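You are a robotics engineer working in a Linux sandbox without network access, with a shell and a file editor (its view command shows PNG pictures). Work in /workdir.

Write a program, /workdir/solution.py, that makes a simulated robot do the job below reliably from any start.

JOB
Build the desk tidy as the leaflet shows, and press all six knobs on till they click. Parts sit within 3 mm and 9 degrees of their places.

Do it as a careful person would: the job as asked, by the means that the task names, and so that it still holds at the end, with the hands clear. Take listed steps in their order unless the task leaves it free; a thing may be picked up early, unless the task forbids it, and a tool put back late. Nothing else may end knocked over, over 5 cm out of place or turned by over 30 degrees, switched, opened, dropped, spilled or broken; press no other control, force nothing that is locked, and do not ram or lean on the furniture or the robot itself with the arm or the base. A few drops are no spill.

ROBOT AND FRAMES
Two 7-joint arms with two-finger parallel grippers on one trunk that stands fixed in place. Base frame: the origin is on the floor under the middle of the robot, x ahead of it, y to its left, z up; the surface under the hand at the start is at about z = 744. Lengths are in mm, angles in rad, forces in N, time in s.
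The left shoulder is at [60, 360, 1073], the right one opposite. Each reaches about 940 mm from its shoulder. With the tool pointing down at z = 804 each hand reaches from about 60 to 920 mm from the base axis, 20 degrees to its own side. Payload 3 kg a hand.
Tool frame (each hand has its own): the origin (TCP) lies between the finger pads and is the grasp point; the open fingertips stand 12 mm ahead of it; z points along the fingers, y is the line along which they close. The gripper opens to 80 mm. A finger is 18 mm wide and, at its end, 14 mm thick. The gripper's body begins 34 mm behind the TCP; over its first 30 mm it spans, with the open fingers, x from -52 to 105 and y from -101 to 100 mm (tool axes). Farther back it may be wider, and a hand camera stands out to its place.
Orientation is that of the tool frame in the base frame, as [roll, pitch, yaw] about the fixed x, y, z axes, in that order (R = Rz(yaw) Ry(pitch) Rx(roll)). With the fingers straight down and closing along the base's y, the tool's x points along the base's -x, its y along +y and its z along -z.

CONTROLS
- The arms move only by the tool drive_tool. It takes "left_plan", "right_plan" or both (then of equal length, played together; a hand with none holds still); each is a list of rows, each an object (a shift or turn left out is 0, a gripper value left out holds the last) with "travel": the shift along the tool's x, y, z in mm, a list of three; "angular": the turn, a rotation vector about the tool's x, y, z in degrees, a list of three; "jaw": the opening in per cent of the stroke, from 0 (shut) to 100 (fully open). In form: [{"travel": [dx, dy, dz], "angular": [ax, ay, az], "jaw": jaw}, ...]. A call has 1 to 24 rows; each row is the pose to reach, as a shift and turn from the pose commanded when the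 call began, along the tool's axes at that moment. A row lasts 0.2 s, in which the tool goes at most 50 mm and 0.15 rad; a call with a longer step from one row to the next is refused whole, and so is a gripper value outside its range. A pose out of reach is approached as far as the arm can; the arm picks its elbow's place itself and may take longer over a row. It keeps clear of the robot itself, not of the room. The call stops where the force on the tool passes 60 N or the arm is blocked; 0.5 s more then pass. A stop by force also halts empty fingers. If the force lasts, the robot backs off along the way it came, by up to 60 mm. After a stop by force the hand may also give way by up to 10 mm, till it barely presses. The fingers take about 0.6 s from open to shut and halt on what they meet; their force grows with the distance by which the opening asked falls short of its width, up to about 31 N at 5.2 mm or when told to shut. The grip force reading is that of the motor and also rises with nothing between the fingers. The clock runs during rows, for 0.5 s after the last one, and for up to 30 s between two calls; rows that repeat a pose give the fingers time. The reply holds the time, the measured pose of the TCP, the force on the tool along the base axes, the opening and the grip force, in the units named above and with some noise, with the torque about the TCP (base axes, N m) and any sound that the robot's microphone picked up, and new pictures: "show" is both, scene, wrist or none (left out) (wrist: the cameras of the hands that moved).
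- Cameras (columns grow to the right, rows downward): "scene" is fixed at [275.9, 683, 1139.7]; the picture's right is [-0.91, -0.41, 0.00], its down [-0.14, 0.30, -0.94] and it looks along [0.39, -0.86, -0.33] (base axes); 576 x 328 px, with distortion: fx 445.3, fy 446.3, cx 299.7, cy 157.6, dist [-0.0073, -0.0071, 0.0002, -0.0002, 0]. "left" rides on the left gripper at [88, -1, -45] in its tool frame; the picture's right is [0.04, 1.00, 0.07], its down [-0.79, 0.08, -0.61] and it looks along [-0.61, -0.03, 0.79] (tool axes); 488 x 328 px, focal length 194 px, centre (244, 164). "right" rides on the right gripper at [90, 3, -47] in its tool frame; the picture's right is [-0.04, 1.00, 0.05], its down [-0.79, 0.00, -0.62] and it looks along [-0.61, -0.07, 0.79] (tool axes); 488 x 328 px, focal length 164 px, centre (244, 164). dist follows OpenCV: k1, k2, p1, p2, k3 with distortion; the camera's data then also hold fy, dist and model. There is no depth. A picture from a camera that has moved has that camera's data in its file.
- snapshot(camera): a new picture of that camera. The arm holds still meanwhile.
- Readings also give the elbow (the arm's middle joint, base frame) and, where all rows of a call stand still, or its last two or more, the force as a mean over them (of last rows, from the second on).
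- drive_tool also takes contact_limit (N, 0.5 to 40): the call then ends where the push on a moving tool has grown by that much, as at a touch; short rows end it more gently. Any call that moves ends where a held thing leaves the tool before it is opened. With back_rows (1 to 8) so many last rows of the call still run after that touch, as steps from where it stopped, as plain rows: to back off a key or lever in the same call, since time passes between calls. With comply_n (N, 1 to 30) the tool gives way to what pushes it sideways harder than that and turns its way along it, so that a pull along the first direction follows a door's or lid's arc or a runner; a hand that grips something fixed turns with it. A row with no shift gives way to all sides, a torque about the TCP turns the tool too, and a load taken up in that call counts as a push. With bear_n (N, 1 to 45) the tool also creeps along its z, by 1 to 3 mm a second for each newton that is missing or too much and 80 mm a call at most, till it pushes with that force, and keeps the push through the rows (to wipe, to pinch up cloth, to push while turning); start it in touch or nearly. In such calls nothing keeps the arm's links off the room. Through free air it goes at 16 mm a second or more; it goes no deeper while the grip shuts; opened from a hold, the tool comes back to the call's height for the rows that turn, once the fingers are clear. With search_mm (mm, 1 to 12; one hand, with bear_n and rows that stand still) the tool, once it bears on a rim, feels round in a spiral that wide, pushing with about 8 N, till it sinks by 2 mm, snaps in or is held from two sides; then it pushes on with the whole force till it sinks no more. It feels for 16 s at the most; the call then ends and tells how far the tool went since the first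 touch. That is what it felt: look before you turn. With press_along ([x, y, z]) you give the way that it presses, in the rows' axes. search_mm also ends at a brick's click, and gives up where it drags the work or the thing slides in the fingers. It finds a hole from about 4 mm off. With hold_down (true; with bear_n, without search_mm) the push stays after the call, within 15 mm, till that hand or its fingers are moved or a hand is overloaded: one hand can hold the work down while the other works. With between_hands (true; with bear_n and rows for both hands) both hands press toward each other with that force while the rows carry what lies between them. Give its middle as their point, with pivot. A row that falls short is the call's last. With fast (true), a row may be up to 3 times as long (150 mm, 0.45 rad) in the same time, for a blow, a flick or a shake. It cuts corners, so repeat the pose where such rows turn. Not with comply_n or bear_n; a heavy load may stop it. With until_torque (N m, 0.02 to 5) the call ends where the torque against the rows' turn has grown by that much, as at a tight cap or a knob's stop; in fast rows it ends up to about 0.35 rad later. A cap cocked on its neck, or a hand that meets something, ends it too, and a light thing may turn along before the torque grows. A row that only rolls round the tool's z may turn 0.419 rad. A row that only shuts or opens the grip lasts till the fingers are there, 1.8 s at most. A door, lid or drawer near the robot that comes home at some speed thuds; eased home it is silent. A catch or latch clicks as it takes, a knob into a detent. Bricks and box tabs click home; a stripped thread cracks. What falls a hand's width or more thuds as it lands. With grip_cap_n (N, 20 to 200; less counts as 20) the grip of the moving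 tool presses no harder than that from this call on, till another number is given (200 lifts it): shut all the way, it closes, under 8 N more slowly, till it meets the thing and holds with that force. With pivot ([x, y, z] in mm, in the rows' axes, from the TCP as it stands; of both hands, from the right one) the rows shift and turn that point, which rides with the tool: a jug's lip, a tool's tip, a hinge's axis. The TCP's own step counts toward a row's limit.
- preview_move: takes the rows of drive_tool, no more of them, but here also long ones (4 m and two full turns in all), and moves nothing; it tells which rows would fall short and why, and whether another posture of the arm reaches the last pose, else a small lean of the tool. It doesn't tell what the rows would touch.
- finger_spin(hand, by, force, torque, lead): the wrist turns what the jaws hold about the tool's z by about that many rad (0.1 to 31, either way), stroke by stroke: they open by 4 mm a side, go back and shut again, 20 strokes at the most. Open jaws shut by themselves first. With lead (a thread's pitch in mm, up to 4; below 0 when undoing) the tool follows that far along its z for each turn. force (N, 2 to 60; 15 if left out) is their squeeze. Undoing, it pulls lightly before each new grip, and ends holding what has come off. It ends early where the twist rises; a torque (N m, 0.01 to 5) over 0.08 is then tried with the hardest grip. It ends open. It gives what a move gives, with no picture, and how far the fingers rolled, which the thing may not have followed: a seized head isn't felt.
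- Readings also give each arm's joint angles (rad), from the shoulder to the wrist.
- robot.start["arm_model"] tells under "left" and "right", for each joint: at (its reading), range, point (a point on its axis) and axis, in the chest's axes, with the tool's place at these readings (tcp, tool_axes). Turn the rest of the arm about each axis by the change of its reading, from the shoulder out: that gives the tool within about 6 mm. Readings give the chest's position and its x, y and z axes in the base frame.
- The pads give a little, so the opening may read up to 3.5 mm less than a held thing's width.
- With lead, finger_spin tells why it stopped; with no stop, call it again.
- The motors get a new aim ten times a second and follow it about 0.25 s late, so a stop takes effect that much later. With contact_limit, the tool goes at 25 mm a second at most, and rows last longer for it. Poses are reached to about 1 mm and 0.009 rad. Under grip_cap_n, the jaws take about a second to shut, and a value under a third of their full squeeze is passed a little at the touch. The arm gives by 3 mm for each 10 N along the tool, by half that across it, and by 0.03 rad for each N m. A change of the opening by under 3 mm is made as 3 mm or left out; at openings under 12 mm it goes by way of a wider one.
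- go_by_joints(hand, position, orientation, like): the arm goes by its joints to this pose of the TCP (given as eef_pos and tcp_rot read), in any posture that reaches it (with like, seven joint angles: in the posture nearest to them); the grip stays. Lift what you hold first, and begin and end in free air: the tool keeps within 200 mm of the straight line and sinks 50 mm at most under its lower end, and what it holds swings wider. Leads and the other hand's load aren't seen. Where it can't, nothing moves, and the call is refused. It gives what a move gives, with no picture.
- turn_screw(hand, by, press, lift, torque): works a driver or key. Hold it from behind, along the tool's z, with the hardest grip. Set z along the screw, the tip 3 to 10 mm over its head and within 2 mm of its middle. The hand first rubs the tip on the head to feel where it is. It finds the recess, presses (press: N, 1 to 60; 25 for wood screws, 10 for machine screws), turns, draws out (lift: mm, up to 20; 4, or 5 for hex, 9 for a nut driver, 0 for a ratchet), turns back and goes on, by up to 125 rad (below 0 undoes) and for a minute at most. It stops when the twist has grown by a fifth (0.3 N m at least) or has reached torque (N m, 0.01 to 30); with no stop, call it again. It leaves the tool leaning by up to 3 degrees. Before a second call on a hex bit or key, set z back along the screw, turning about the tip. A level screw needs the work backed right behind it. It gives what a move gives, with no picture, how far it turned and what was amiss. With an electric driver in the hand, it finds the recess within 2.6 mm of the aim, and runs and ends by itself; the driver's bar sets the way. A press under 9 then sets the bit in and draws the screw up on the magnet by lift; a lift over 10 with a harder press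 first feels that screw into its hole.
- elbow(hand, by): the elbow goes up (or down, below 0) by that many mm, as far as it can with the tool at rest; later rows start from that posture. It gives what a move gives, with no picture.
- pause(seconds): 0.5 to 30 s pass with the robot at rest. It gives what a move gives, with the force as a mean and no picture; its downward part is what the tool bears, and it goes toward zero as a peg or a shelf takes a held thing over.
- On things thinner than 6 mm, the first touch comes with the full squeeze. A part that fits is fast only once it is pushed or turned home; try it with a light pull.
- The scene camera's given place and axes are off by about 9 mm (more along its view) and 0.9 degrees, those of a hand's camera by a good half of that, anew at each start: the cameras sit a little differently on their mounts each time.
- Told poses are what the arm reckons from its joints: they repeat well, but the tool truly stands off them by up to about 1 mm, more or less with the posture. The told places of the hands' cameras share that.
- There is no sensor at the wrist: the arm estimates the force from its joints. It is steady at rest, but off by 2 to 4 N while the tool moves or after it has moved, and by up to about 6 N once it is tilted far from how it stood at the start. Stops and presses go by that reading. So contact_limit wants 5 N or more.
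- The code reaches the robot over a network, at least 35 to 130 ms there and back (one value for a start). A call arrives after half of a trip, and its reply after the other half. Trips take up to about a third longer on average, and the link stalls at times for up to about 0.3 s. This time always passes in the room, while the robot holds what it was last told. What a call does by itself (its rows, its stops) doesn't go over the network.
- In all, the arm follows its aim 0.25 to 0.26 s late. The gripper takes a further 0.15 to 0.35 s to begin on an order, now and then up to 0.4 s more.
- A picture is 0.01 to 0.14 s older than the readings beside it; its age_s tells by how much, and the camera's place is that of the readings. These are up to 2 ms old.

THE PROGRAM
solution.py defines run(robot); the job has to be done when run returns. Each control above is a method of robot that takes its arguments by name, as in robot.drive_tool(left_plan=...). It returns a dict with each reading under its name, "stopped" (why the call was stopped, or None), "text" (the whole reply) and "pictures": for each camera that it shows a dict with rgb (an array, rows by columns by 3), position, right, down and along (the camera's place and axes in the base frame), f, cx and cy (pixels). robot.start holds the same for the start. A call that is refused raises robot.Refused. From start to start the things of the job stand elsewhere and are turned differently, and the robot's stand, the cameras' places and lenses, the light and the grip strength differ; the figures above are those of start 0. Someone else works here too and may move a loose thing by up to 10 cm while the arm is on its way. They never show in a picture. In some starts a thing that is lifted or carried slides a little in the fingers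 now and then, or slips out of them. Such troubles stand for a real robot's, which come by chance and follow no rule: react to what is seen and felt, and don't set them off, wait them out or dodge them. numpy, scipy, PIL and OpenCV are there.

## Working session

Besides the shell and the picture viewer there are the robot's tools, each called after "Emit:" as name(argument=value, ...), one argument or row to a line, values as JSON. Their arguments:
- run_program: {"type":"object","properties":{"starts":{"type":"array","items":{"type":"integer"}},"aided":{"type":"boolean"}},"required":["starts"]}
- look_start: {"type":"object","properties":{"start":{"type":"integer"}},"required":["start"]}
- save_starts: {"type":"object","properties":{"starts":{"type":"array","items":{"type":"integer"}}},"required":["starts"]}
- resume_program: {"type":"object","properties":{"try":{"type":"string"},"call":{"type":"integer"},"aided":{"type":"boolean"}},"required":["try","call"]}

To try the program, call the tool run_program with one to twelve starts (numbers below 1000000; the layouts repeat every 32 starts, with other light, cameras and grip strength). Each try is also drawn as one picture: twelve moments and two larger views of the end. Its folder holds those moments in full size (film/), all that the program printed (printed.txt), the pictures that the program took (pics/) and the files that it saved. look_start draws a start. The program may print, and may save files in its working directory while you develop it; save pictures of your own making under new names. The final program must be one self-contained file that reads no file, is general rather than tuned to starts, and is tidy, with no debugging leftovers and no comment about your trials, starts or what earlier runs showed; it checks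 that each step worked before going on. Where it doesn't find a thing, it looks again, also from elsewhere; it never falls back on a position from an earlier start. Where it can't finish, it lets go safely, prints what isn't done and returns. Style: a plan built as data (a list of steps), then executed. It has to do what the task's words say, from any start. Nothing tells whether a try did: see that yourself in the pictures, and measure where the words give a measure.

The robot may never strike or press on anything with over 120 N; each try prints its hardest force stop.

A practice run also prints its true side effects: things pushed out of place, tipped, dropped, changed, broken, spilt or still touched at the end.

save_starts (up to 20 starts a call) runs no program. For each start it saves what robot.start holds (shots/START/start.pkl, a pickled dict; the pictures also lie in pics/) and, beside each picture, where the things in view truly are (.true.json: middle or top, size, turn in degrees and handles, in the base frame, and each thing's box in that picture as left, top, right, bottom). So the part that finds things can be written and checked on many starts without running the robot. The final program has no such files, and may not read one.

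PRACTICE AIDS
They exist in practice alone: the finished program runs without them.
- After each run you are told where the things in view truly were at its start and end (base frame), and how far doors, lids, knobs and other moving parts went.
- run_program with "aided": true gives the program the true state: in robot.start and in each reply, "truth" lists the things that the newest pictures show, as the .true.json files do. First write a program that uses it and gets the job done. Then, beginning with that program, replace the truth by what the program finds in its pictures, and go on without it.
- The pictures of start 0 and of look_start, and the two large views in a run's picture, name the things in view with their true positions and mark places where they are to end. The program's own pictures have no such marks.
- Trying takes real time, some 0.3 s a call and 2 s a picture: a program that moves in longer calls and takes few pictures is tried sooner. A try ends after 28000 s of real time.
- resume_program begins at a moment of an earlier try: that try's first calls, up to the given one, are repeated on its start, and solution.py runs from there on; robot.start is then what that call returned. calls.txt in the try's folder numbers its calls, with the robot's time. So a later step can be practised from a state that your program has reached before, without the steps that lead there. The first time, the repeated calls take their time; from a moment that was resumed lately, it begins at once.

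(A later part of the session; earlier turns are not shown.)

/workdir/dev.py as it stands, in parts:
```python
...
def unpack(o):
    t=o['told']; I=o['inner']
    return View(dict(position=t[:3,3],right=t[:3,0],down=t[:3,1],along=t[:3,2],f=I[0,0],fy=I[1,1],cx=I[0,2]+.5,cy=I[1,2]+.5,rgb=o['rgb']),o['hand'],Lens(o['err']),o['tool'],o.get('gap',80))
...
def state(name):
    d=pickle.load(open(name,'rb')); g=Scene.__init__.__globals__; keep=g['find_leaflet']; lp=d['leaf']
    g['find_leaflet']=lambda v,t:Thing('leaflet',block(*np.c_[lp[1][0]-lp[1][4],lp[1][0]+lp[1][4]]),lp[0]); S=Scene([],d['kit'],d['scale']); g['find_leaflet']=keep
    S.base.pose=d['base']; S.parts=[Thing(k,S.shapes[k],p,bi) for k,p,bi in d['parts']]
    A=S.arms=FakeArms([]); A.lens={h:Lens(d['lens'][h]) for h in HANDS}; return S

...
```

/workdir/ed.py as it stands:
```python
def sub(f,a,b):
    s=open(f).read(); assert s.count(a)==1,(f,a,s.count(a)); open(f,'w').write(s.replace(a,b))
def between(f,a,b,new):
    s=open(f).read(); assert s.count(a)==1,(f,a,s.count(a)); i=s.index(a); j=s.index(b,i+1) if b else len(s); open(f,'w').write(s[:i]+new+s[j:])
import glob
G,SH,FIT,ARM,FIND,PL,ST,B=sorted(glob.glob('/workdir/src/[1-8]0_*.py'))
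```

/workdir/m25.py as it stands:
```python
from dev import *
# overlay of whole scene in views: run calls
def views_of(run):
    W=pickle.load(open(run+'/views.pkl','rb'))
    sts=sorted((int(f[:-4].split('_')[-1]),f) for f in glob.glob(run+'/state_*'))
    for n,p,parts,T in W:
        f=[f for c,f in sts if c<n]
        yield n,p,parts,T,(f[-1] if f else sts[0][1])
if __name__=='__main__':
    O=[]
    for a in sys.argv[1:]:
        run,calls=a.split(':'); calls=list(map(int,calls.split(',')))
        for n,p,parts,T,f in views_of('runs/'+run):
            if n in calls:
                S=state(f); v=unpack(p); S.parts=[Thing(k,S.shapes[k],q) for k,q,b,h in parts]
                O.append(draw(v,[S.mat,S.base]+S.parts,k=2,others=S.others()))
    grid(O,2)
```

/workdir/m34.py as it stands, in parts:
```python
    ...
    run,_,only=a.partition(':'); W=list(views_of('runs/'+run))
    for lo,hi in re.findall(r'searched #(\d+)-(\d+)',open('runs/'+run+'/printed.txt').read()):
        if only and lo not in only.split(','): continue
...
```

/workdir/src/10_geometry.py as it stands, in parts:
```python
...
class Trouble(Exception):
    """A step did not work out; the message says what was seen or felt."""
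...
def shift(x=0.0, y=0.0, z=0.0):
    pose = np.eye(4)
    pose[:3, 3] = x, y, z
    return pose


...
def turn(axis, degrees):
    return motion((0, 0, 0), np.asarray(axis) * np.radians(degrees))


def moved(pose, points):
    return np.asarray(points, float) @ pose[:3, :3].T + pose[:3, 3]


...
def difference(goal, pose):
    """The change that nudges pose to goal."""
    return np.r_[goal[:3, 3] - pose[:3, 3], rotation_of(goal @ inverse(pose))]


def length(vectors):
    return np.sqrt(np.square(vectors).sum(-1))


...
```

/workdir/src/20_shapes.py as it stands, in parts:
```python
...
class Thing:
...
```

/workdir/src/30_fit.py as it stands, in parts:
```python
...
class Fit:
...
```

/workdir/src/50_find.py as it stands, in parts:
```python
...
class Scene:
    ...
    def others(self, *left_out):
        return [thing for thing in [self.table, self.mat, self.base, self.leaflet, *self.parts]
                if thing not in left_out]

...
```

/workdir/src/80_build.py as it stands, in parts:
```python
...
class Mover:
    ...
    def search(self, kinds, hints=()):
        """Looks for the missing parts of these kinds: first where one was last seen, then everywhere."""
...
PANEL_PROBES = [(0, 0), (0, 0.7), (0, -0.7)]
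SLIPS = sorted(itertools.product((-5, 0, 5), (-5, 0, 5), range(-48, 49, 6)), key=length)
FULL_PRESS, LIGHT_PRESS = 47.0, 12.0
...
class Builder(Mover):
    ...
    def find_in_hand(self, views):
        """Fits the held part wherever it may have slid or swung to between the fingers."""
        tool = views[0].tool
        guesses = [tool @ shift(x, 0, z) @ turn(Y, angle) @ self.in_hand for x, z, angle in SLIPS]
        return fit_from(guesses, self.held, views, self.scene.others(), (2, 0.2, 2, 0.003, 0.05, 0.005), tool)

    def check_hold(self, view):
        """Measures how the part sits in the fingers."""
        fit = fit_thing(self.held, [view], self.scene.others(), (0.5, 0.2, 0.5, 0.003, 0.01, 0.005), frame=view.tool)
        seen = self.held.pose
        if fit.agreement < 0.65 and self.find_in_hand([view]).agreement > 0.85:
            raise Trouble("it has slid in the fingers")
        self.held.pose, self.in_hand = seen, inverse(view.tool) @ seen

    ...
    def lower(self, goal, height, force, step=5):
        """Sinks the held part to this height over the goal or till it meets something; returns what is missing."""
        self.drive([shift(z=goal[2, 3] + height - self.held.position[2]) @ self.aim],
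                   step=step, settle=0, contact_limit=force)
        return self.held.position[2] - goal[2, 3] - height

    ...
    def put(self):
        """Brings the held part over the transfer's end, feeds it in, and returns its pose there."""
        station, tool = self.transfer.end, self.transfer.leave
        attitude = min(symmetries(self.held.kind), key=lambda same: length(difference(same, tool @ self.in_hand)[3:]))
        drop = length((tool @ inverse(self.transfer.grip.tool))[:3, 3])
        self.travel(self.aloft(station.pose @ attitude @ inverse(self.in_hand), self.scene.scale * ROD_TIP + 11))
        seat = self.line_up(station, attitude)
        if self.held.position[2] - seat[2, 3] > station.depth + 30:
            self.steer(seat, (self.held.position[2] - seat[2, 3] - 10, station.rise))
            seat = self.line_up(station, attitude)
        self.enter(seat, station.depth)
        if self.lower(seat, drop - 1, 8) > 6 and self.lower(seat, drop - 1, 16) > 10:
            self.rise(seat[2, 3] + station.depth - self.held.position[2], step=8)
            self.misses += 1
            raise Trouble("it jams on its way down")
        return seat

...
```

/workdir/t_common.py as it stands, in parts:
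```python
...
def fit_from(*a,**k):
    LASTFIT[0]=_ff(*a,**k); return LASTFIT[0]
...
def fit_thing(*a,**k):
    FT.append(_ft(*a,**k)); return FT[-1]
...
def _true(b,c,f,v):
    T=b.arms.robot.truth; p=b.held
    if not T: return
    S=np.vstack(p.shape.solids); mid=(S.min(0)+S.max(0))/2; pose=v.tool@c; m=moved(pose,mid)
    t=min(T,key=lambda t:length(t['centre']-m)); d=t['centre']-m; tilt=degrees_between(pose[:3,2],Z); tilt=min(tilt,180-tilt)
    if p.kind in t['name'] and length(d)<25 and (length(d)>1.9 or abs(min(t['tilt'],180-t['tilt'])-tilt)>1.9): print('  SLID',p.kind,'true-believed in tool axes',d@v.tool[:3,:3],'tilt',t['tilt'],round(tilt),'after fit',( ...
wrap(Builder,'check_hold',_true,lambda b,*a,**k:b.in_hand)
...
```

View /workdir/runs/030_start223/film.png

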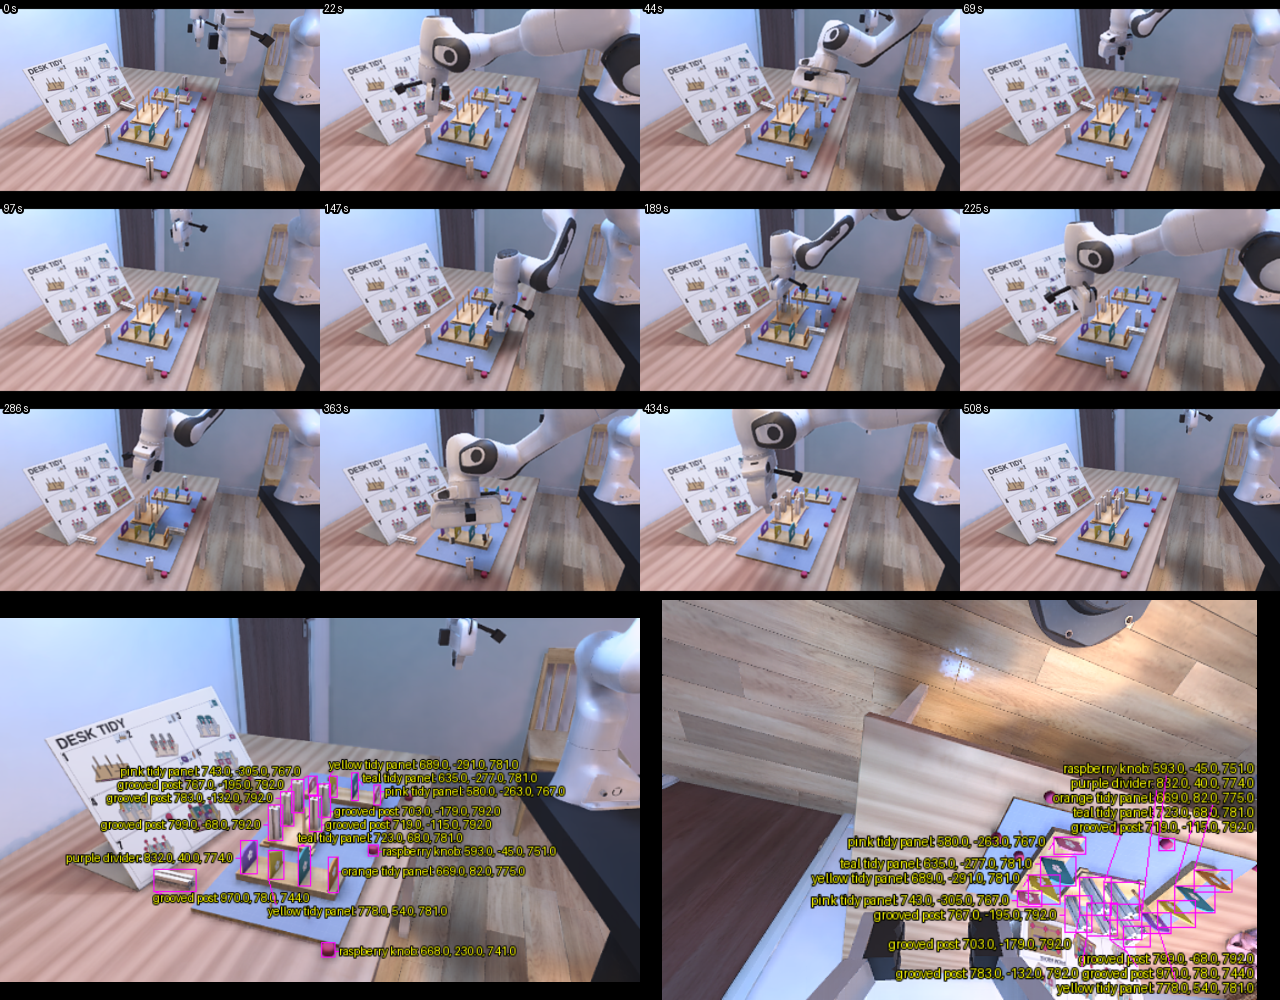

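```bash
cd /workdir && grep -H -B1 "SLID" runs/02[5-9]_*/printed.txt runs/030_*/printed.txt | grep -v "^--" | sed 's#runs/##; s#/printed.txt##; s/true-believed in tool axes//' | python -c "
import sys,re
L=sys.stdin.read().splitlines(); prev=''
for l in L:
    if 'SLID' in l:
        d=[float(x) for x in re.search(r'\[(.*?)\]',l).group(1).split()]
        if sum(x*x for x in d)>12: print(l[:130],'|',re.sub(r'\[.*','',prev.split('#')[-1]))
    prev=l
"; grep -h "WIDE" runs/02[5-9]_*/printed.txt runs/030_*/printed.txt | cut -c1-80 | head -60; grep -n "def fit_from" -A22 src/30_fit.py
```

```text
025_start167:  SLID purple  [ 0.89 -0.43  3.53] tilt 1 0 after fit [ 1.07 -0.56  3.61] | 384 hold 0.72/63 
025_start175:  SLID post  [-0.11  0.13  3.99] tilt 0 0 after fit [0.31 0.12 3.49] | 193 hold 0.77/100 
026_start185:  SLID purple  [0.52 0.08 6.02] tilt 0 0 after fit [ 0.19 -0.11  5.55] | 303 hold 0.77/63 
028_start268:  SLID post  [ 0.33  0.44 16.49] tilt 0 0 after fit [ 0.23  0.54 16.21] | 299 hold 0.68/94 
028_start268:  SLID post  [-0.51  0.25  8.47] tilt 1 0 after fit [-0.01  0.19  8.65] | 312 hold 0.79/88 
028_start268:  SLID orange  [0.56 0.12 9.97] tilt 7 0 after fit [ 0.97  0.34 10.32] | 468 hold 0.51/63 
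029_start169:  SLID post  [ 0.11 -0.02 13.17] tilt 0 0 after fit [ 0.07 -0.06 12.98] | 208 hold 0.77/94 
029_start169:  SLID post  [-0.53  0.4   6.58] tilt 1 0 after fit [-0.16  0.38  6.08] | 225 hold 0.77/86 
029_start170:  SLID orange  [0.25 0.26 4.19] tilt 0 0 after fit [0.26 0.25 4.11] | 394 hold 0.78/42 
029_start187:  SLID post  [-1.84  0.3  12.6 ] tilt 0 0 after fit [-0.82  0.4  12.73] | 101 hold 0.76/109 
029_start187:  SLID post  [ 1.14 -0.39  6.88] tilt 1 0 after fit [ 1.33 -0.61  6.75] | 118 hold 0.82/104 
029_start190:  SLID yellow  [ 0.3  -0.18 -7.35] tilt 2 0 after fit [ 0.25 -0.12 -7.36] | 283 hold 0.80/64 
030_start201:  SLID post  [-1.13  0.54 14.06] tilt 0 0 after fit [-0.16  0.29 14.13] | 188 hold 0.65/83 
030_start201:  SLID post  [0.19 0.48 7.39] tilt 1 0 after fit [0.84 0.41 7.8 ] | 204 hold 0.71/86 
030_start201:  SLID yellow  [-1.94  0.43 14.22] tilt 1 0 after fit [-1.46  0.59 14.41] | 443 hold 0.53/93 
030_start201:  SLID yellow  [-0.62  1.35  8.66] tilt 0 0 after fit [-1.41  1.6   8.16] | 460 hold 0.66/83 
  #328 WIDE1 0.87/80 [-0.96  0.07  7.05 -0.1  -7.48  0.1 ]
  #334 WIDE2 0.82/167 [ 0.24  0.09  8.79  0.01  0.63 -0.15]
  #405 WIDE2 0.90/139 [ 0.83 -0.01  6.65 -0.01 -0.6  -0.12]
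  #452 WIDE2 0.90/127 [-1.65 -0.1   7.17  0.08  2.39 -0.13]
  #192 WIDE1 1.00/80 [-6.85 -0.01  0.57 -0.    2.18  0.01]
  #198 WIDE2 0.80/170 [-5.67  0.19 -0.05 -0.08  2.46  0.03]
  #228 WIDE2 0.90/161 [ 2.39 -0.01  1.57 -0.04 -1.94  0.1 ]
  #452 WIDE1 0.94/32 [-2.76  0.13 -0.86 -0.01 -0.72  0.06]
  #458 WIDE2 0.93/93 [-3.58  0.17 -0.59 -0.01 -0.97  0.01]
  #378 WIDE1 0.85/29 [ 6.52 -0.2   4.46  0.05  0.31 -0.18]
  #384 WIDE2 0.99/95 [ 0.27  0.2  -0.31 -0.1   0.2   0.35]
  #228 WIDE2 0.87/178 [ 0.33  0.11 -0.74 -0.08 -0.14  0.08]
  #306 WIDE1 0.96/30 [-0.43 -0.15  5.04  0.02  1.2  -0.13]
  #312 WIDE2 0.92/138 [-0.32 -0.21  5.08  0.05  0.68 -0.16]
  #355 WIDE1 0.81/36 [ 4.23 -0.18  4.99  0.09 -4.49 -0.12]
  #146 WIDE1 0.86/67 [-1.68 -0.14  1.47  0.02  6.54 -0.12]
  #152 WIDE2 0.82/200 [-1.19  0.14  1.18 -0.05  6.69 -0.19]
  #331 WIDE2 0.87/201 [ 0.7   0.53 -0.31  0.11  1.23 -0.12]
  #348 WIDE2 0.88/202 [ 0.79  0.17 -0.52 -0.05  0.77  0.2 ]
  #365 WIDE2 0.87/202 [ 0.91  0.05 -0.11 -0.    0.98  0.06]
  #382 WIDE2 0.90/202 [ 0.78  0.11 -0.13 -0.01  0.97  0.03]
  #399 WIDE2 0.90/201 [ 0.73 -0.02 -0.39 -0.02  0.95  0.04]
  #418 WIDE2 0.89/201 [ 0.83 -0.1  -0.53  0.01  0.95  0.02]
  #435 WIDE2 0.86/202 [ 1.13  0.14 -0.29  0.02  0.91 -0.02]
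  #452 WIDE2 0.90/200 [ 0.64 -0.03 -0.5   0.01  1.04 -0.08]
  #551 WIDE1 0.75/54 [  5.95   0.09   6.03   0.   -54.56   0.08]
  #554 WIDE1 0.69/53 [-8.39  0.39 -1.33  0.01 -1.36 -0.27]
  #588 WIDE2 0.91/201 [ 0.47  0.06 -0.62  0.07  1.27 -0.13]
  #605 WIDE2 0.92/202 [ 0.72  0.19 -0.24  0.01  0.95 -0.02]
  #259 WIDE1 0.92/101 [-8.19  0.5   0.47 -0.15  3.46  0.15]
  #265 WIDE2 0.84/214 [-6.73  0.28  0.33 -0.    3.51  0.06]
  #768 WIDE1 0.75/4 [ -5.17  -0.    -0.41   0.   -48.19   0.  ]
  #497 WIDE1 1.00/23 [ 1.64  0.15  1.29 -0.02  0.37 -0.01]
  #504 WIDE2 0.88/63 [ 1.05  0.06  1.55  0.    0.17 -0.  ]
  #310 WIDE2 0.84/202 [ 0.69 -0.12  7.43  0.11 -0.19 -0.1 ]
  #468 WIDE1 0.80/58 [  1.18  -0.08   5.56  -0.18 -10.2    0.1 ]
  #492 WIDE2 0.91/128 [ 2.86  0.25  8.88  0.06 -6.53  0.18]
  #222 WIDE2 0.80/180 [ 0.44 -0.12  8.16 -0.06 -0.56 -0.07]
  #153 WIDE2 0.87/203 [-0.95  0.46  0.6  -0.11 -0.18  0.21]
  #115 WIDE2 0.85/195 [-0.13  0.01  5.49 -0.   -0.23  0.05]
  #433 WIDE1 0.81/32 [ 0.77  0.15 -0.9  -0.03  7.17  0.06]
  #188 WIDE1 0.80/54 [-2.82  0.12 -4.29 -0.06  0.23  0.03]
  #202 WIDE2 0.79/202 [-0.91 -0.29  6.7   0.    0.59 -0.13]
  #233 WIDE2 0.82/180 [ 0.48 -0.13  4.9   0.03  0.13  0.01]
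  #443 WIDE1 0.73/95 [ 2.98 -0.4   7.19  0.19 -4.91 -0.51]
  #458 WIDE2 0.54/158 [-0.96 -0.31  6.87 -0.19  0.35  0.48]
  #481 WIDE2 0.89/168 [-1.28  0.4   8.25  0.09 -0.21 -0.34]
  #78 WIDE1 0.77/67 [-3.34  0.13 -3.93 -0.02  5.93  0.24]
183:def fit_from(guesses, thing, views, others, sigmas, frame=None, enough=0.85):
184-    """Fits the thing from each guess in turn till one agrees well enough, and leaves it at the best."""
185-    results = []
186-    for thing.pose in guesses:
187-        results.append((fit_thing(thing, views, others, sigmas, (4, 3, 2, 1.5), frame), thing.pose))
188-        if results[-1][0].agreement > enough:
189-            break
190-    fit, thing.pose = max(results, key=lambda result: result[0].agreement)
191-    return fit
192-
193-
194-def register(view, mat, others):
195-    """Corrects the view's told pose by the mat's edges, and returns how the mat has slid on the table."""
196-    sights = [(view, *visible_marks(view, mat, others))]
197-    mount = inverse(view.tool) @ view.camera
198-
199-    def attempt(x, y):
200-        def slid(values):
201-            return mat.pose @ motion((x + values[6], y + values[7], 0), values[8] * Z)
202-
203-        fit = fit_edges(sights, lambda v: [view.matrix(nudged(view.tool, v) @ mount) @ slid(v)],
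204-                        [0.5] * 3 + [0.002] * 3 + [0.7, 0.7, 0.003], (5, 4, 3, 2, 1.5))
205-        return fit, slid(fit.values)
```

```bash
cd /workdir && cat > m52.py <<'E'
from m25 import *
SL=sorted(itertools.product((-5,0,5),(-5,0,5,10,15),range(-12,13,6)),key=length)
for run in sys.argv[1:]:
    seen=set()
    for n,p,parts,T,f in views_of(run):
        if not T or not any(h for k,q,b,h in parts) or n in seen: continue
        seen.add(n)
        S=state(f); v=unpack(p); S.parts=[Thing(k,S.shapes[k],q,b) for k,q,b,h in parts]; held=[x for x,y in zip(S.parts,parts) if y[3]][0]
        if v.tool[0,3]<440 and v.tool[2,3]>1000: continue
        P=np.vstack(held.shape.solids); mid=(P.min(0)+P.max(0))/2
        def err(): return min([length(t['centre']-moved(held.pose,mid)) for t in T if held.kind in t['name']]+[99])
        e0=err(); ih=inverse(v.tool)@held.pose
        fit=fit_thing(held,[v],S.others(),(0.5,0.2,0.5,0.003,0.01,0.005),frame=v.tool); e1=err()
        if fit.agreement>.86 and not 3<e1<25: print(run[5:],n,held.kind,'%.2f %d %.1f'%(fit.agreement,fit.count,e1),flush=True); continue
        t0=time.time(); w=fit_from([v.tool@shift(x,0,z)@turn(Y,a)@ih for x,z,a in SL],held,[v],S.others(),(2,0.2,2,0.003,0.05,0.005),v.tool,enough=.93)
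        d=difference(inverse(v.tool)@held.pose,ih)
        print(run[5:],n,held.kind,'%.2f %d %.1f'%(fit.agreement,fit.count,e1),'WIDE %.2f %d %.1f'%(w.agreement,w.count,err()),'move %.1f %.1f'%(length(d[:3]),np.degrees(length(d[3:]))),'%.1fs'%(time.time()-t0),flush=True)
E
export OMP_NUM_THREADS=1 OPENBLAS_NUM_THREADS=1; (python m52.py runs/025_* runs/026_* runs/028_start2* > m52a.txt 2>&1 &) ; python m52.py runs/029_* runs/030_* runs/028_start16* > m52b.txt 2>&1; sleep 20; cat m52a.txt m52b.txt | wc -l; cat m52a.txt m52b.txt | grep WIDE | wc -l;  cat m52a.txt m52b.txt | grep WIDE | awk '($6>3 && $6<25) || ($8>0.85 && $8-$4>0.1)' | sort -k3,3 -k6,6n
```

```text
919
155
029_start170 534 knob 0.79 24 0.6 WIDE 0.96 24 2.7 move 2.6 4.5 0.0s
029_start186 604 knob 0.79 24 0.6 WIDE 0.92 24 1.1 move 2.0 1.1 0.3s
028_start236 576 knob 0.86 24 0.7 WIDE 0.98 24 1.6 move 2.0 1.3 0.0s
026_start177 431 knob 0.81 22 0.8 WIDE 0.95 22 2.1 move 1.9 1.2 0.0s
029_start186 667 knob 0.79 24 0.9 WIDE 0.96 24 2.1 move 1.8 0.8 0.0s
030_start218 550 knob 0.71 24 1.0 WIDE 1.00 24 1.9 move 2.3 1.6 0.0s
028_start268 663 knob 0.65 23 1.1 WIDE 1.00 23 2.9 move 2.5 1.0 0.0s
028_start236 497 knob 0.40 23 1.5 WIDE 1.00 23 2.1 move 2.1 0.4 0.0s
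028_start268 613 knob 0.88 24 3.2 WIDE 0.88 24 3.6 move 0.9 0.6 0.4s
029_start189 538 knob 0.83 24 68.4 WIDE 0.96 24 67.8 move 0.6 5.6 0.0s
028_start162 510 knob 0.83 23 69.9 WIDE 1.00 24 72.0 move 2.3 0.3 0.0s
028_start162 533 knob 0.83 23 70.6 WIDE 0.96 24 70.6 move 0.4 4.7 0.1s
025_start174 491 knob 0.70 23 70.7 WIDE 0.88 24 73.7 move 3.4 0.8 0.4s
026_start182 513 knob 0.75 24 72.2 WIDE 0.91 24 73.0 move 1.1 0.0 0.3s
026_start178 620 knob 0.85 27 72.3 WIDE 1.00 27 73.0 move 2.4 2.2 0.0s
029_start186 686 knob 0.69 23 72.4 WIDE 0.91 22 73.1 move 1.0 10.4 0.3s
030_start218 571 knob 0.74 27 72.4 WIDE 0.86 29 72.7 move 2.1 6.7 0.3s
025_start171 426 knob 0.67 24 73.5 WIDE 0.96 24 75.4 move 2.5 1.2 0.0s
025_start171 450 knob 0.74 23 74.8 WIDE 0.96 24 75.3 move 0.9 5.6 0.0s
030_start169 495 knob 0.79 24 95.6 WIDE 1.00 24 97.1 move 2.4 0.9 0.0s
030_start201 681 knob 0.83 23 96.9 WIDE 0.96 23 98.3 move 2.5 3.3 0.0s
025_start165 427 knob 0.83 23 99.0 WIDE 0.96 23 99.0 move 2.3 0.3 0.0s
026_start177 408 knob 0.77 22 99.0 WIDE 0.91 23 99.0 move 2.9 1.5 0.3s
026_start177 455 knob 0.81 26 99.0 WIDE 0.92 24 99.0 move 1.2 12.0 0.4s
026_start181 452 knob 0.78 23 99.0 WIDE 0.96 23 99.0 move 0.8 1.6 0.0s
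028_start236 457 knob 0.83 24 99.0 WIDE 0.96 24 99.0 move 1.8 1.1 0.0s
030_start300 423 knob 0.83 24 99.0 WIDE 1.00 24 99.0 move 1.8 0.9 0.0s
030_start169 355 orange 0.79 58 0.1 WIDE 0.92 61 8.9 move 13.7 9.8 0.4s
029_start170 394 orange 0.78 42 4.1 WIDE 0.98 44 1.6 move 5.6 0.4 0.0s
028_start268 468 orange 0.51 63 10.4 WIDE 0.92 51 2.2 move 12.4 4.7 0.4s
026_start181 386 pink 0.66 34 0.2 WIDE 0.89 29 8.8 move 10.0 4.0 0.3s
026_start185 359 pink 0.71 51 0.4 WIDE 0.96 48 4.9 move 4.5 2.1 0.0s
030_start233 397 pink 0.82 28 0.7 WIDE 0.92 29 7.6 move 8.9 1.3 0.3s
026_start182 402 pink 0.73 51 0.8 WIDE 0.89 55 9.2 move 12.5 9.1 0.4s
029_start189 387 pink 0.78 32 0.8 WIDE 0.93 29 0.9 move 4.2 9.9 0.1s
026_start181 378 pink 0.62 34 1.0 WIDE 0.91 29 8.3 move 9.3 4.4 0.3s
026_start178 452 pink 0.60 32 2.6 WIDE 0.94 32 0.9 move 3.4 0.7 0.0s
028_start160 79 post 0.84 98 1.2 WIDE 0.97 66 1.1 move 0.5 0.7 0.0s
025_start172 329 post 0.70 62 1.9 WIDE 0.91 48 2.0 move 3.4 4.7 0.3s
026_start178 186 post 0.82 69 1.9 WIDE 0.99 74 1.2 move 3.7 2.2 0.0s
025_start172 326 post 0.67 62 2.0 WIDE 0.92 44 2.9 move 4.2 5.7 0.3s
029_start189 193 post 0.80 93 2.1 WIDE 0.92 93 0.6 move 1.3 0.7 0.4s
025_start167 168 post 0.83 90 2.5 WIDE 0.95 86 1.6 move 4.2 2.1 0.0s
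030_start201 235 post 0.87 86 3.2 WIDE 0.98 86 1.1 move 4.3 0.1 0.0s
025_start175 193 post 0.77 100 3.5 WIDE 0.94 101 1.9 move 4.9 0.7 0.0s
028_start164 259 post 0.61 109 4.0 WIDE 0.93 107 1.4 move 5.9 3.2 0.0s
026_start177 192 post 0.59 88 4.1 WIDE 1.00 80 1.3 move 5.6 2.2 0.0s
026_start204 146 post 0.61 86 4.3 WIDE 0.91 45 4.7 move 9.3 11.3 0.4s
029_start169 225 post 0.77 86 6.1 WIDE 0.99 86 0.6 move 7.1 0.7 0.0s
029_start187 118 post 0.82 104 6.9 WIDE 0.96 106 1.6 move 7.3 1.0 0.0s
030_start201 204 post 0.71 86 7.9 WIDE 0.99 90 2.1 move 9.3 0.7 0.1s
028_start268 312 post 0.79 88 8.7 WIDE 0.98 90 0.8 move 7.7 0.5 0.1s
029_start187 101 post 0.76 109 12.8 WIDE 0.95 106 0.9 move 13.4 0.1 0.2s
029_start169 208 post 0.77 94 13.0 WIDE 1.00 90 0.5 move 12.8 0.1 0.2s
030_start201 188 post 0.65 83 14.1 WIDE 0.97 86 2.1 move 16.1 0.7 0.3s
028_start268 299 post 0.68 94 16.2 WIDE 0.93 88 1.0 move 15.7 0.4 0.3s
029_start173 293 purple 0.85 59 0.2 WIDE 0.96 59 0.6 move 0.6 1.2 0.0s
026_start181 291 purple 0.84 25 0.4 WIDE 1.00 20 3.3 move 6.0 5.6 0.1s
026_start182 355 purple 0.79 61 0.4 WIDE 0.90 60 0.8 move 0.7 1.5 0.4s
025_start171 291 purple 0.79 47 0.5 WIDE 0.97 47 1.2 move 1.0 1.3 0.0s
028_start236 374 purple 0.79 22 0.6 WIDE 0.95 23 1.0 move 1.8 2.0 0.0s
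029_start179 325 purple 0.78 65 0.7 WIDE 0.94 65 0.9 move 0.8 1.4 0.0s
029_start189 322 purple 0.74 38 0.8 WIDE 0.92 26 14.7 move 15.8 0.9 0.4s
030_start201 530 purple 0.74 70 0.9 WIDE 0.86 65 0.8 move 0.6 0.8 0.4s
029_start170 309 purple 0.70 74 1.0 WIDE 0.88 82 0.7 move 2.3 7.1 0.3s
030_start300 338 purple 0.81 23 1.1 WIDE 0.94 23 0.9 move 2.4 1.0 0.0s
025_start171 294 purple 0.69 30 1.3 WIDE 0.97 30 2.7 move 1.1 1.1 0.0s
026_start180 319 purple 0.81 38 1.5 WIDE 0.94 38 0.6 move 2.4 2.7 0.0s
028_start162 323 purple 0.76 45 1.6 WIDE 0.91 39 6.0 move 7.2 5.0 0.4s
028_start166 305 purple 0.80 32 1.7 WIDE 0.93 27 1.6 move 1.6 1.2 0.4s
026_start183 296 purple 0.79 64 2.1 WIDE 0.93 60 2.4 move 0.9 1.3 0.0s
028_start166 302 purple 0.77 58 2.5 WIDE 0.89 58 2.0 move 0.7 1.2 0.4s
029_start170 372 purple 0.71 45 2.6 WIDE 1.00 46 1.1 move 2.2 0.9 0.0s
029_start170 369 purple 0.66 46 3.0 WIDE 0.92 49 1.4 move 2.3 0.6 0.4s
025_start167 384 purple 0.72 63 3.8 WIDE 0.93 67 1.8 move 4.2 1.2 0.4s
026_start185 306 purple 0.63 34 5.1 WIDE 0.96 30 0.5 move 5.1 1.2 0.0s
026_start185 303 purple 0.77 63 5.6 WIDE 0.98 63 0.9 move 6.0 0.9 0.0s
025_start176 293 yellow 0.83 36 0.7 WIDE 0.94 38 2.3 move 5.2 5.8 0.0s
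028_start164 407 yellow 0.72 57 1.1 WIDE 0.93 47 4.6 move 5.7 2.6 0.4s
029_start189 299 yellow 0.81 59 1.2 WIDE 0.95 59 7.4 move 5.7 5.3 0.1s
028_start268 424 yellow 0.86 63 1.3 WIDE 0.97 63 2.0 move 1.0 0.6 0.0s
029_start190 283 yellow 0.80 64 7.4 WIDE 1.00 64 0.2 move 7.4 2.3 0.0s
030_start201 460 yellow 0.66 83 8.4 WIDE 0.94 77 1.5 move 9.7 0.9 0.1s
025_start167 328 yellow 0.62 84 9.1 WIDE 0.97 75 0.3 move 9.6 1.7 0.1s
030_start201 443 yellow 0.53 93 14.5 WIDE 0.94 68 2.4 move 16.3 3.7 0.4s
```

```bash
cd /workdir && grep -n "Fit" src/*.py | head; sed -n 135,182p src/30_fit.py
```

```text
src/30_fit.py:132:class Fit:
src/30_fit.py:169:    return Fit(values, np.sqrt(np.diag(np.linalg.inv(normal))), agreeing / max(count, 1), count)
src/30_fit.py:184:    """Fits the thing from each guess in turn till one agrees well enough, and leaves it at the best."""
src/50_find.py:51:    """Fits the kit's pose and scale and both cameras' mounts; returns pose, scale and agreement."""
src/80_build.py:210:        """Fits the held part wherever it may have slid or swung to between the fingers."""
    agreement: float
    count: int


def fit_edges(sights, model, sigmas, radii):
    """Finds the values for which model(values), one projection for each sight, meets the pictures.

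    A sight is (view, points, directions); sigmas say how far each value may be from zero,
    and radii how many pixels around each edge are searched in each round.
    """
    sigmas = np.asarray(sigmas, float)
    values, steps = np.zeros(len(sigmas)), np.diag(sigmas * 1e-3)
    used = [i for i, sight in enumerate(sights) if len(sight[1])]
    normal, agreeing = np.diag(sigmas ** -2.0), 0
    for radius in radii:
        matrices = np.array(model(values))
        edges = {i: find_edges(sights[i][0], matrices[i], *sights[i][1:], radius) for i in used}
        slopes = np.array([(np.array(model(values + step)) - matrices) / step.sum() for step in steps])
        for tolerance in (radius / 2, radius / 3, radius / 5):
            normal, pull, agreeing = np.diag(sigmas ** -2.0), -values / sigmas ** 2, 0
            matrices = model(values)
            for i in used:
                points, (targets, normals, contrast) = sights[i][1], edges[i]
                pixels, depth = project(matrices[i], points)
                miss = ((pixels - targets) * normals).sum(1)
                weight = np.clip((contrast - 3) / 15, 0, 1) / np.square(1 + np.square(miss / tolerance) / 2) * 4
                by_ray = np.c_[normals, -(normals * pixels).sum(1)] / depth[:, None]
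                by_matrix = by_ray[:, :, None] * np.c_[points, np.ones(len(points))][:, None]
                jacobian = by_matrix.reshape(-1, 12) @ slopes[:, i].reshape(-1, 12).T
                normal += jacobian.T @ (jacobian * weight[:, None])
                pull -= jacobian.T @ (weight * miss)
                agreeing += (np.clip((contrast - 3) / 6, 0, 1) * (abs(miss) < 0.7)).sum()
            values = values + np.linalg.solve(normal, pull)
    count = sum(len(sight[1]) for sight in sights)
    return Fit(values, np.sqrt(np.diag(np.linalg.inv(normal))), agreeing / max(count, 1), count)


def fit_thing(thing, views, others, sigmas, radii=(3, 2, 1.5), frame=None):
    """Moves the thing, along and about its own axes or the frame's, to where the views show it."""
    frame = thing.pose if frame is None else frame
    within = inverse(frame) @ thing.pose
    sights = [(view, *visible_marks(view, thing, others)) for view in views]
    matrices = np.array([view.matrix() @ frame for view in views]).reshape(-1, 3, 4)
    fit = fit_edges(sights, lambda v: matrices @ (motion(v[:3], v[3:]) @ within), sigmas, radii)
    thing.pose = frame @ motion(fit.values[:3], fit.values[3:]) @ within
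    return fit
```

```bash
cd /workdir && sed -n 128,137p src/30_fit.py; grep -n "\.spread\|\.errors\|\.sigmas" src/*.py; python - <<'E'
from ed import *
sub(B,'''SLIPS = sorted(itertools.product((-5, 0, 5), (-5, 0, 5), range(-48, 49, 6)), key=length)''','''SLIPS = sorted(itertools.product((-5, 0, 5), (-5, 0, 5, 10, 15), range(-48, 49, 6)), key=length)''')
sub(B,'''(2, 0.2, 2, 0.003, 0.05, 0.005), tool)''','''(2, 0.2, 2, 0.003, 0.05, 0.005), tool, enough=0.93)''')
sub(B,'''        if fit.agreement < 0.65 and self.find_in_hand([view]).agreement > 0.85:
            raise Trouble("it has slid in the fingers")
''','''        if fit.agreement < 0.85:
            slid = self.find_in_hand([view])
            gain = slid.agreement * slid.count - fit.agreement * fit.count
            if slid.agreement > 0.88 and gain > 7 and length(self.held.position - seen[:3, 3]) > 3:
                raise Trouble("it has slid in the fingers")
''')
sub(B,'''self.lower(seat, drop - 1, 16) > 10:''','''self.lower(seat, drop - 1, 16) > 18:''')
E
grep -A22 "STEP 9" runs/030_start201/printed.txt | cut -c1-160
```

```text
    return pixels + found[:, None] * normals, normals, here[best] * (merit[best] > 0)


@dataclass
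class Fit:
    values: np.ndarray
    spread: np.ndarray
    agreement: float
    count: int

STEP 9 right yellow side panel call 432
 pick right 2.9 [90, -190, 50] lean0 hd90 -> [49, -69, 59] lean0 hd0  t=715
  #436 refit yellow 0.82/82 [-0.3  -0.25 -0.01 -0.79]
  #438 refit yellow 0.80/91 [-0.35  0.09  0.02  0.4 ]
  #443 WIDE1 0.73/95 [ 2.98 -0.4   7.19  0.19 -4.91 -0.51]
  #443 hold 0.53/93 [-0.59 -0.22 -0.19  0.11 -0.2  -0.45]
  SLID yellow true-believed in tool axes [-1.94  0.43 14.22] tilt 1 0 after fit [-1.46  0.59 14.41]
  #443 refit post 0.87/87 [-0.41 -0.42 -0.01 -0.06]
  #443 refit post 0.86/84 [-0.19  0.37 -0.   -0.95]
  steer [ 0.27 -0.   76.3 ] [-0.05  0.15 -0.3 ]
  lower 0.2 57.3 [-0.12 -0.12 57.4 ] [2.8 3.  1.5]
    #450 {'stopped': "stopped in row 11 (right hand): contact"}
  lower 16.8 -1.0 [ 0.7  -0.61 15.84] [ 1.2  2.  -0.9]
    #451 {'stopped': "stopped in row 4 (right hand): contact"}
  lower 16.6 -1.0 [ 0.87 -0.31 15.5 ] [1.4 2.9 0.4]
right yellow side panel: it jams on its way down
  #458 WIDE2 0.54/158 [-0.96 -0.31  6.87 -0.19  0.35  0.48]
 REROUTE [49, -69, 66] lean0 hd0 True
  #460 hold 0.66/83 [ 1.25 -0.22  0.49 -0.05  0.74  0.1 ]
  SLID yellow true-believed in tool axes [-0.62  1.35  8.66] tilt 0 0 after fit [-1.41  1.6   8.16]
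  #460 refit post 0.91/85 [ 0.83  0.48 -0.    3.22]
  #460 refit post 0.89/82 [1.09 0.66 0.01 0.37]
    #464 {'stopped': "stopped in row 2 (right hand): contact"}
```

```bash
cd /workdir && python - <<'E'
from ed import *
sub(FIT,'''    spread: np.ndarray
''','')
sub(FIT,'''Fit(values, np.sqrt(np.diag(np.linalg.inv(normal))), agreeing''','''Fit(values, agreeing''')
sub(FIT,'''    normal, agreeing = np.diag(sigmas ** -2.0), 0
    for radius''','''    agreeing = 0
    for radius''')
E
cat src/10_geometry.py src/20_shapes.py
```

```text
"""Builds the desk tidy: six posts, eight panels and six knobs, in the leaflet's order.

The hand cameras are calibrated on the kit itself, every part is located by fitting its
edges in the pictures, and each grasp is chosen by checking reach and clearance.
Lengths are in mm, poses are 4x4 matrices in the robot's base frame.
"""
import itertools
import re
from contextlib import suppress
from dataclasses import dataclass, field
from functools import cached_property, partial

import cv2
import numpy as np
from numpy.linalg import inv as inverse
from scipy import ndimage
from scipy.optimize import differential_evolution, linear_sum_assignment
from scipy.spatial import ConvexHull
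from scipy.spatial.transform import Rotation

# ---------------------------------------------------------------- poses and boxes

X, Y, Z = np.eye(3)
HANDS = ("left", "right")
SIDE = {"left": 1, "right": -1}
OTHER = {"left": "right", "right": "left"}


class Trouble(Exception):
    """A step did not work out; the message says what was seen or felt."""


class Impasse(Exception):
    """Trying again would not help; the message says why."""


def shift(x=0.0, y=0.0, z=0.0):
    pose = np.eye(4)
    pose[:3, 3] = x, y, z
    return pose


def motion(travel, rotation):
    """The pose with this shift and this rotation vector (rad)."""
    pose = shift(*travel)
    pose[:3, :3] = cv2.Rodrigues(np.asarray(rotation, float))[0]
    return pose


def turn(axis, degrees):
    return motion((0, 0, 0), np.asarray(axis) * np.radians(degrees))


def moved(pose, points):
    return np.asarray(points, float) @ pose[:3, :3].T + pose[:3, 3]


def nudged(pose, change):
    """The pose shifted by change[:3] and turned by change[3:6] about its origin, in base axes."""
    result = motion(pose[:3, 3] + change[:3], change[3:6])
    result[:3, :3] = result[:3, :3] @ pose[:3, :3]
    return result


def rotation_of(pose):
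    return Rotation.from_matrix(pose[:3, :3]).as_rotvec()


def difference(goal, pose):
    """The change that nudges pose to goal."""
    return np.r_[goal[:3, 3] - pose[:3, 3], rotation_of(goal @ inverse(pose))]


def length(vectors):
    return np.sqrt(np.square(vectors).sum(-1))


def unit(vectors):
    vectors = np.asarray(vectors, float)
    return vectors / (length(vectors)[..., None] + 1e-12)


def dot(a, b):
    return (a * b).sum(-1)


def cross(a, b):
    return a[..., [1, 2, 0]] * b[..., [2, 0, 1]] - a[..., [2, 0, 1]] * b[..., [1, 2, 0]]


def degrees_between(a, b):
    return np.degrees(np.arccos(np.clip(dot(unit(a), unit(b)), -1, 1)))


def along(position, axis):
    """A pose with its z on this axis and its y level."""
    z = unit(axis)
    y = unit(cross(Z, z)) if abs(z[2]) < 0.9999 else Y
    pose = shift(*position)
    pose[:3, :3] = np.c_[unit(cross(y, z)), cross(z, unit(cross(y, z))), z]
    return pose


def box(xs, ys, zs, pose=np.eye(4)):
    """An oriented box as five rows: its middle, its three axes and its half sizes."""
    spans = np.array([xs, ys, zs], float)
    return np.vstack([moved(pose, spans.mean(1)), pose[:3, :3].T, np.ptp(spans, axis=1) / 2])


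def moved_boxes(pose, boxes):
    """The boxes at one pose, or at each of a stack of poses."""
    result = boxes @ np.swapaxes(pose[..., None, :3, :3], -1, -2)
    result[..., 0, :] += pose[..., None, :3, 3]
    result[..., 4, :] = boxes[:, 4]
    return result


def corners(one_box):
    signs = np.array(list(itertools.product((-1, 1), repeat=3)))
    return one_box[0] + (signs * one_box[4]) @ one_box[1:4]


def extents(boxes):
    """How far each box reaches from its middle along the base's axes."""
    return np.einsum("nij,ni->nj", abs(boxes[:, 1:4]), boxes[:, 4])


def lowest(boxes):
    return (boxes[:, 0] - extents(boxes))[:, 2].min()


def gaps(first, second, enough):
    """For each first box, the gap to the nearest second one, by separating axes; below 0 they overlap."""
    apart = abs(first[:, None, 0] - second[None, :, 0]) - extents(first)[:, None] - extents(second)[None]
    i, j = np.nonzero((apart[..., 0] < enough) & (apart[..., 1] < enough) & (apart[..., 2] < enough))
    a, b = first[i], second[j]
    skew = cross(a[:, 1:4, None], b[:, None, 1:4]).reshape(-1, 9, 3) + 1e-6 * Z
    axes = np.concatenate([a[:, 1:4], b[:, 1:4], unit(skew), unit(a[:, :1] - b[:, :1] + 1e-6)], 1)
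    spans = abs(axes @ (a[:, 0] - b[:, 0])[:, :, None])
    for boxes in (a, b):
        spans -= abs(axes @ boxes[:, 1:4].transpose(0, 2, 1)) @ boxes[:, 4, :, None]
    result = np.full(len(first), float(enough))
    np.minimum.at(result, i, spans[..., 0].max(1))
    return result


def clearance(first, second, enough=30.0):
    return gaps(first, second, enough).min()


# ---------------------------------------------------------------- the kit's shapes
# Sizes are those of a kit of scale 1. The kit's frame lies in the middle of the mat's top,
# with x toward the leaflet. A panel's frame lies in the middle of its lower edge, with y
# across its faces; those of a post and a knob lie in their middles, with z along the hole.

MAT_X, MAT_Y, MAT_THICKNESS = 144.5, 329.1, 10.5
BASE_X, BASE_TOP, PITCH = 50.0, 11.7, 70.0
ROD_SHOULDER, ROD_TIP = 89.7, 101.7
RODS = [(BASE_X + i * PITCH / 2, j * PITCH) for i in (1, -1) for j in (0, 1, -1)]
RACK_Y, RACK_TOP, RACK_FLOOR = 190.0, 15.7, 2.7
RACK_SLOTS = [(x, y) for y in (RACK_Y, -RACK_Y) for x in (-90, -30, 30, 90)]
LEVELS = (-MAT_THICKNESS, -0.4, RACK_FLOOR, BASE_TOP, RACK_TOP)
POST_WIDTH, POST_LENGTH = 22.0, 79.6
KNOB_WIDTH, KNOB_HEIGHT = 22.0, 17.0
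KNOB_PROFILE = [(9.5, -8.4), (10.8, -7.1), (10.8, 1.8), (10.35, 4.5), (9.1, 6.6), (7.0, 7.9), (3.0, 8.4)]
KNOB_HOLE = 2.8
PANEL_THICKNESS, TAB = 4.0, 9.0
PANEL_FOOT = [(-28, 2.3), (-25.7, 0), (25.7, 0), (28, 2.3)]
LEAFLET_LEAN = 30.0
LEAFLET_LINES = np.array([-1.58, -1.5, -0.5, 0.5, 1.5, 1.58])


def arched(side, middle):
    return PANEL_FOOT + [(28 * t, middle - (middle - side) * t * t) for t in np.linspace(1, -1, 7)]


PANEL_OUTLINES = {
    "teal": arched(70, 76),
    "yellow": PANEL_FOOT + [(28, 74), (-28, 44)],
    "orange": arched(56, 62),
    "pink": arched(40, 46),
    "purple": [(-18, 0), (18, 0), (18, TAB), (30, TAB), (30, 51), (21, 60), (-21, 60), (-30, 51),
               (-30, TAB), (-18, TAB)],
}

# Colours as the logarithms of red over green and of blue over green.
COLOURS = {"teal": (-0.76, 0.08), "yellow": (0.2, -0.87), "orange": (0.56, -0.47),
           "pink": (0.65, 0.35), "purple": (0.33, 0.62), "knob": (0.97, 0.58)}
GROOVED = ("teal", "yellow", "orange", "pink")
STOCK = {"post": 6, "teal": 2, "yellow": 2, "purple": 1, "orange": 1, "pink": 2, "knob": 6}


class Shape:
    """Points on a body's edges, the convex solids that hide things, and boxes for clearance.

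    A row of `marks` holds a point, the edge's direction, the normals of its two faces, and
    the widths of these faces.
    """

    def __init__(self, marks=(), solids=(), boxes=()):
        self.marks = np.array(marks, float).reshape(-1, 5, 3)
        self.solids = [np.array(solid, float) for solid in solids]
        self.boxes = np.array(boxes, float).reshape(-1, 5, 3)
        self.planes = [np.unique(ConvexHull(s).equations.round(5), axis=0) for s in self.solids]

    def __add__(self, other):
        return Shape(np.r_[self.marks, other.marks], self.solids + other.solids,
                     np.r_[self.boxes, other.boxes])

    def placed(self, pose):
        return Shape(moved_boxes(pose, self.marks), [moved(pose, s) for s in self.solids],
                     moved_boxes(pose, self.boxes))

    def scaled(self, scale):
        factors = np.array([scale, 1, 1, 1, scale])[:, None]
        return Shape(self.marks * factors, [s * scale for s in self.solids], self.boxes * factors)

    def hides(self, eye, points):
        """Which of the points this shape hides from the eye, all in the shape's frame."""
        hidden = np.zeros(len(points), bool)
        rays = unit(eye - points)
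        for solid, planes in zip(self.solids, self.planes):
            middle = solid.mean(0)
            miss = np.square(eye - middle).sum() - np.square(rays @ (eye - middle))
            near = np.flatnonzero(miss < np.square(solid - middle).sum(1).max())
            if len(near):
                slope = rays[near] @ planes[:, :3].T + 1e-9
                reach = -(points[near] @ planes[:, :3].T + planes[:, 3] + 0.1) / slope
                enter = np.where(slope < 0, reach, 0).max(1).clip(0.5)
                leave = np.where(slope > 0, reach, np.inf).min(1)
                hidden[near] |= enter < np.minimum(leave, length(eye - points[near]))
        return hidden


def edge(start, end, normals, widths, spacing):
    start, end = np.array(start, float), np.array(end, float)
    count = max(1, int(length(end - start) / spacing) - 1)
    return [[start + (end - start) * (i + 1) / (count + 1), unit(end - start), *normals,
             (*widths, 0)] for i in range(count)]


def prism_marks(outline, low, high, spacing, foot=True):
    """Edge points of an upright prism over an anticlockwise outline."""
    ring = np.c_[np.array(outline, float), np.zeros(len(outline))]
    sides = np.roll(ring, -1, 0) - ring
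    normals, widths = unit(np.cross(sides, Z)), length(sides)
    marks = []
    for i, corner in enumerate(ring):
        for height, normal in [(high, Z), (low, -Z)][:1 + foot]:
            marks += edge(corner + height * Z, corner + sides[i] + height * Z, (normals[i], normal),
                          (high - low, 20), spacing)
        if cross(normals[i - 1], normals[i])[2] > 0.5 and high - low > spacing:
            marks += edge(corner + low * Z, corner + high * Z, (normals[i - 1], normals[i]),
                          (widths[i - 1], widths[i]), 1.5 * spacing)
    return marks


def block(xs, ys, zs, spacing=None, foot=True):
    """A cuboid; with no spacing it only hides things and stands in the way."""
    outline = [(xs[0], ys[0]), (xs[1], ys[0]), (xs[1], ys[1]), (xs[0], ys[1])]
    marks = prism_marks(outline, *zs, spacing, foot) if spacing else []
    return Shape(marks, [corners(box(xs, ys, zs))], [box(xs, ys, zs)])


def around(middle, half):
    return middle - half, middle + half


def post_shape():
    half, lip, floor, bore, end = POST_WIDTH / 2, 2.6, 6.5, 3.5, POST_LENGTH / 2
    side = [(half, -half), (half, -lip), (floor, -lip), (floor, lip), (half, lip)]
    quarters = [turn(Z, 90 * i) for i in range(4)]
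    outline = np.vstack([side @ quarter[:2, :2].T for quarter in quarters])
    mouth = Shape(block(around(0, bore), around(0, bore), (end - 1, end), 2, False).marks)
    mouth.marks[:, 2] = Z
    solids = [corners(box((lip, half), (lip, half), (-end, end), quarter)) for quarter in quarters]
    solids.append(corners(box(around(0, floor), around(0, floor), (-end, end))))
    body = Shape(prism_marks(outline, -end, end, 2.5), solids,
                 [box(around(0, half), around(0, half), (-end, end))])
    return body + mouth + mouth.placed(turn(X, 180))


def panel_shape(outline):
    half = PANEL_THICKNESS / 2
    ring = np.array(outline, float)
    solid = [(x, y, z) for x, y in ring for z in (-half, half)]
    top = ring[ring[:, 1] > 20][::-1]
    cuts = np.linspace(ring[:, 0].min(), ring[:, 0].max(), 5)
    boxes = [box(span, (0, np.interp(span, *top.T).max()), (-half, half)) for span in zip(cuts, cuts[1:])]
    marks = np.array(prism_marks(ring, -half, half, 2.5))
    tips = Shape(marks[abs(marks[:, 1, 2]) > 0.5])
    shape = sum((tips.placed(shift(z=z)) for z in (-0.8, -0.4, 0.4, 0.8)), Shape(marks, [solid], boxes))
    return shape.placed(turn(X, 90))


def knob_shape():
    angles = np.linspace(0, 2 * np.pi, 12, endpoint=False)
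    solid = [(r * np.cos(a), r * np.sin(a), z) for r, z in KNOB_PROFILE for a in angles]
    half = KNOB_WIDTH / 2
    boxes = [box(around(0, half), around(0, 0.42 * half), around(0, KNOB_HEIGHT / 2), turn(Z, a))
             for a in (0, 45, 90, 135)]
    return Shape([], [solid], boxes)


def mat_shape():
    """The mat with its two racks and its pegs."""
    shape = block(around(0, MAT_X), around(0, MAT_Y), (-MAT_THICKNESS, 0), 12, False)
    for side in (1, -1):
        shape += block(around(0, 104.7), around(side * RACK_Y, 36), (0, RACK_TOP), 8)
        for x in (-75, 0, 75):
            shape += block(around(x, 2.5), around(side * 284, 2.5), (0, 13))
    return shape


def base_shape():
    """The tidy's base with its slot and its six rods."""
    shape = block(around(BASE_X, 57), around(0, 92), (0, BASE_TOP), 5, False)
    slot = block(around(BASE_X, 2.2), around(-PITCH / 2, 18.6), (BASE_TOP - 1, BASE_TOP), 3, False).marks
    slot[:, 2] = Z
    shape += Shape(slot, [], [box(around(BASE_X, 63), around(0, 98), (0, 7))])
    for x, y in RODS:
        rod = block(around(x, 2.9), around(y, 2.9), (BASE_TOP, ROD_TIP), 2.5, False)
        shape += Shape(rod.marks[rod.marks[:, 0, 2] < ROD_SHOULDER - 1], rod.solids, rod.boxes)
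    return shape


FINGER = (block((-9, 9), (0, 14), (-7, 12)) + block((-11, 11), (11, 26.5), (-35, -23.5))
          + block((-10, 10), (-12, 0), (-22, 0)).placed(shift(0, 14, -5.5) @ turn(X, 34.5)))
BETWEEN_PADS = np.array([box((-9, 9), (-50, 50), (-7, 12))])
PALM = block((-21, 21), (-102, 102), (-72, -33))
# The gripper's body, the arm's last link, and the camera on its bracket.
WRIST = np.array([
    box((-21, 21), (-102, 102), (-100, -34)),
    box((-32, 32), (-102, 102), (-115, -75)),
    box((-53, -20), (-18, 18), (-82, -44)),
    *(box(around(0, x), around(0, y), (-260, -107)) for x, y in ((45, 20), (37, 37), (20, 45))),
    box((-85, 0), (0, 85), (-150, -105)),
    box((0, 62), (-8, 8), (-8, 8), shift(28, 0, -93) @ turn(Y, -21)),
    box((-14, 14), (-14, 14), (-14, 14), shift(94, 0, -67) @ turn(Y, -38)),
])


def hand_boxes(gap):
    """The boxes of a hand with this opening, in the tool's frame."""
    return np.vstack([*(moved_boxes(turn(Z, a) @ shift(y=gap / 2), FINGER.boxes) for a in (0, 180)), WRIST])


@dataclass(eq=False)
class Thing:
    kind: str
    shape: Shape
    pose: np.ndarray
    built_in: bool = False

    @property
    def position(self):
        return self.pose[:3, 3]

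    @property
    def middle(self):
        return self.boxes[:, 0].mean(0)

    @property
    def boxes(self):
        return moved_boxes(self.pose, self.shape.boxes)
```

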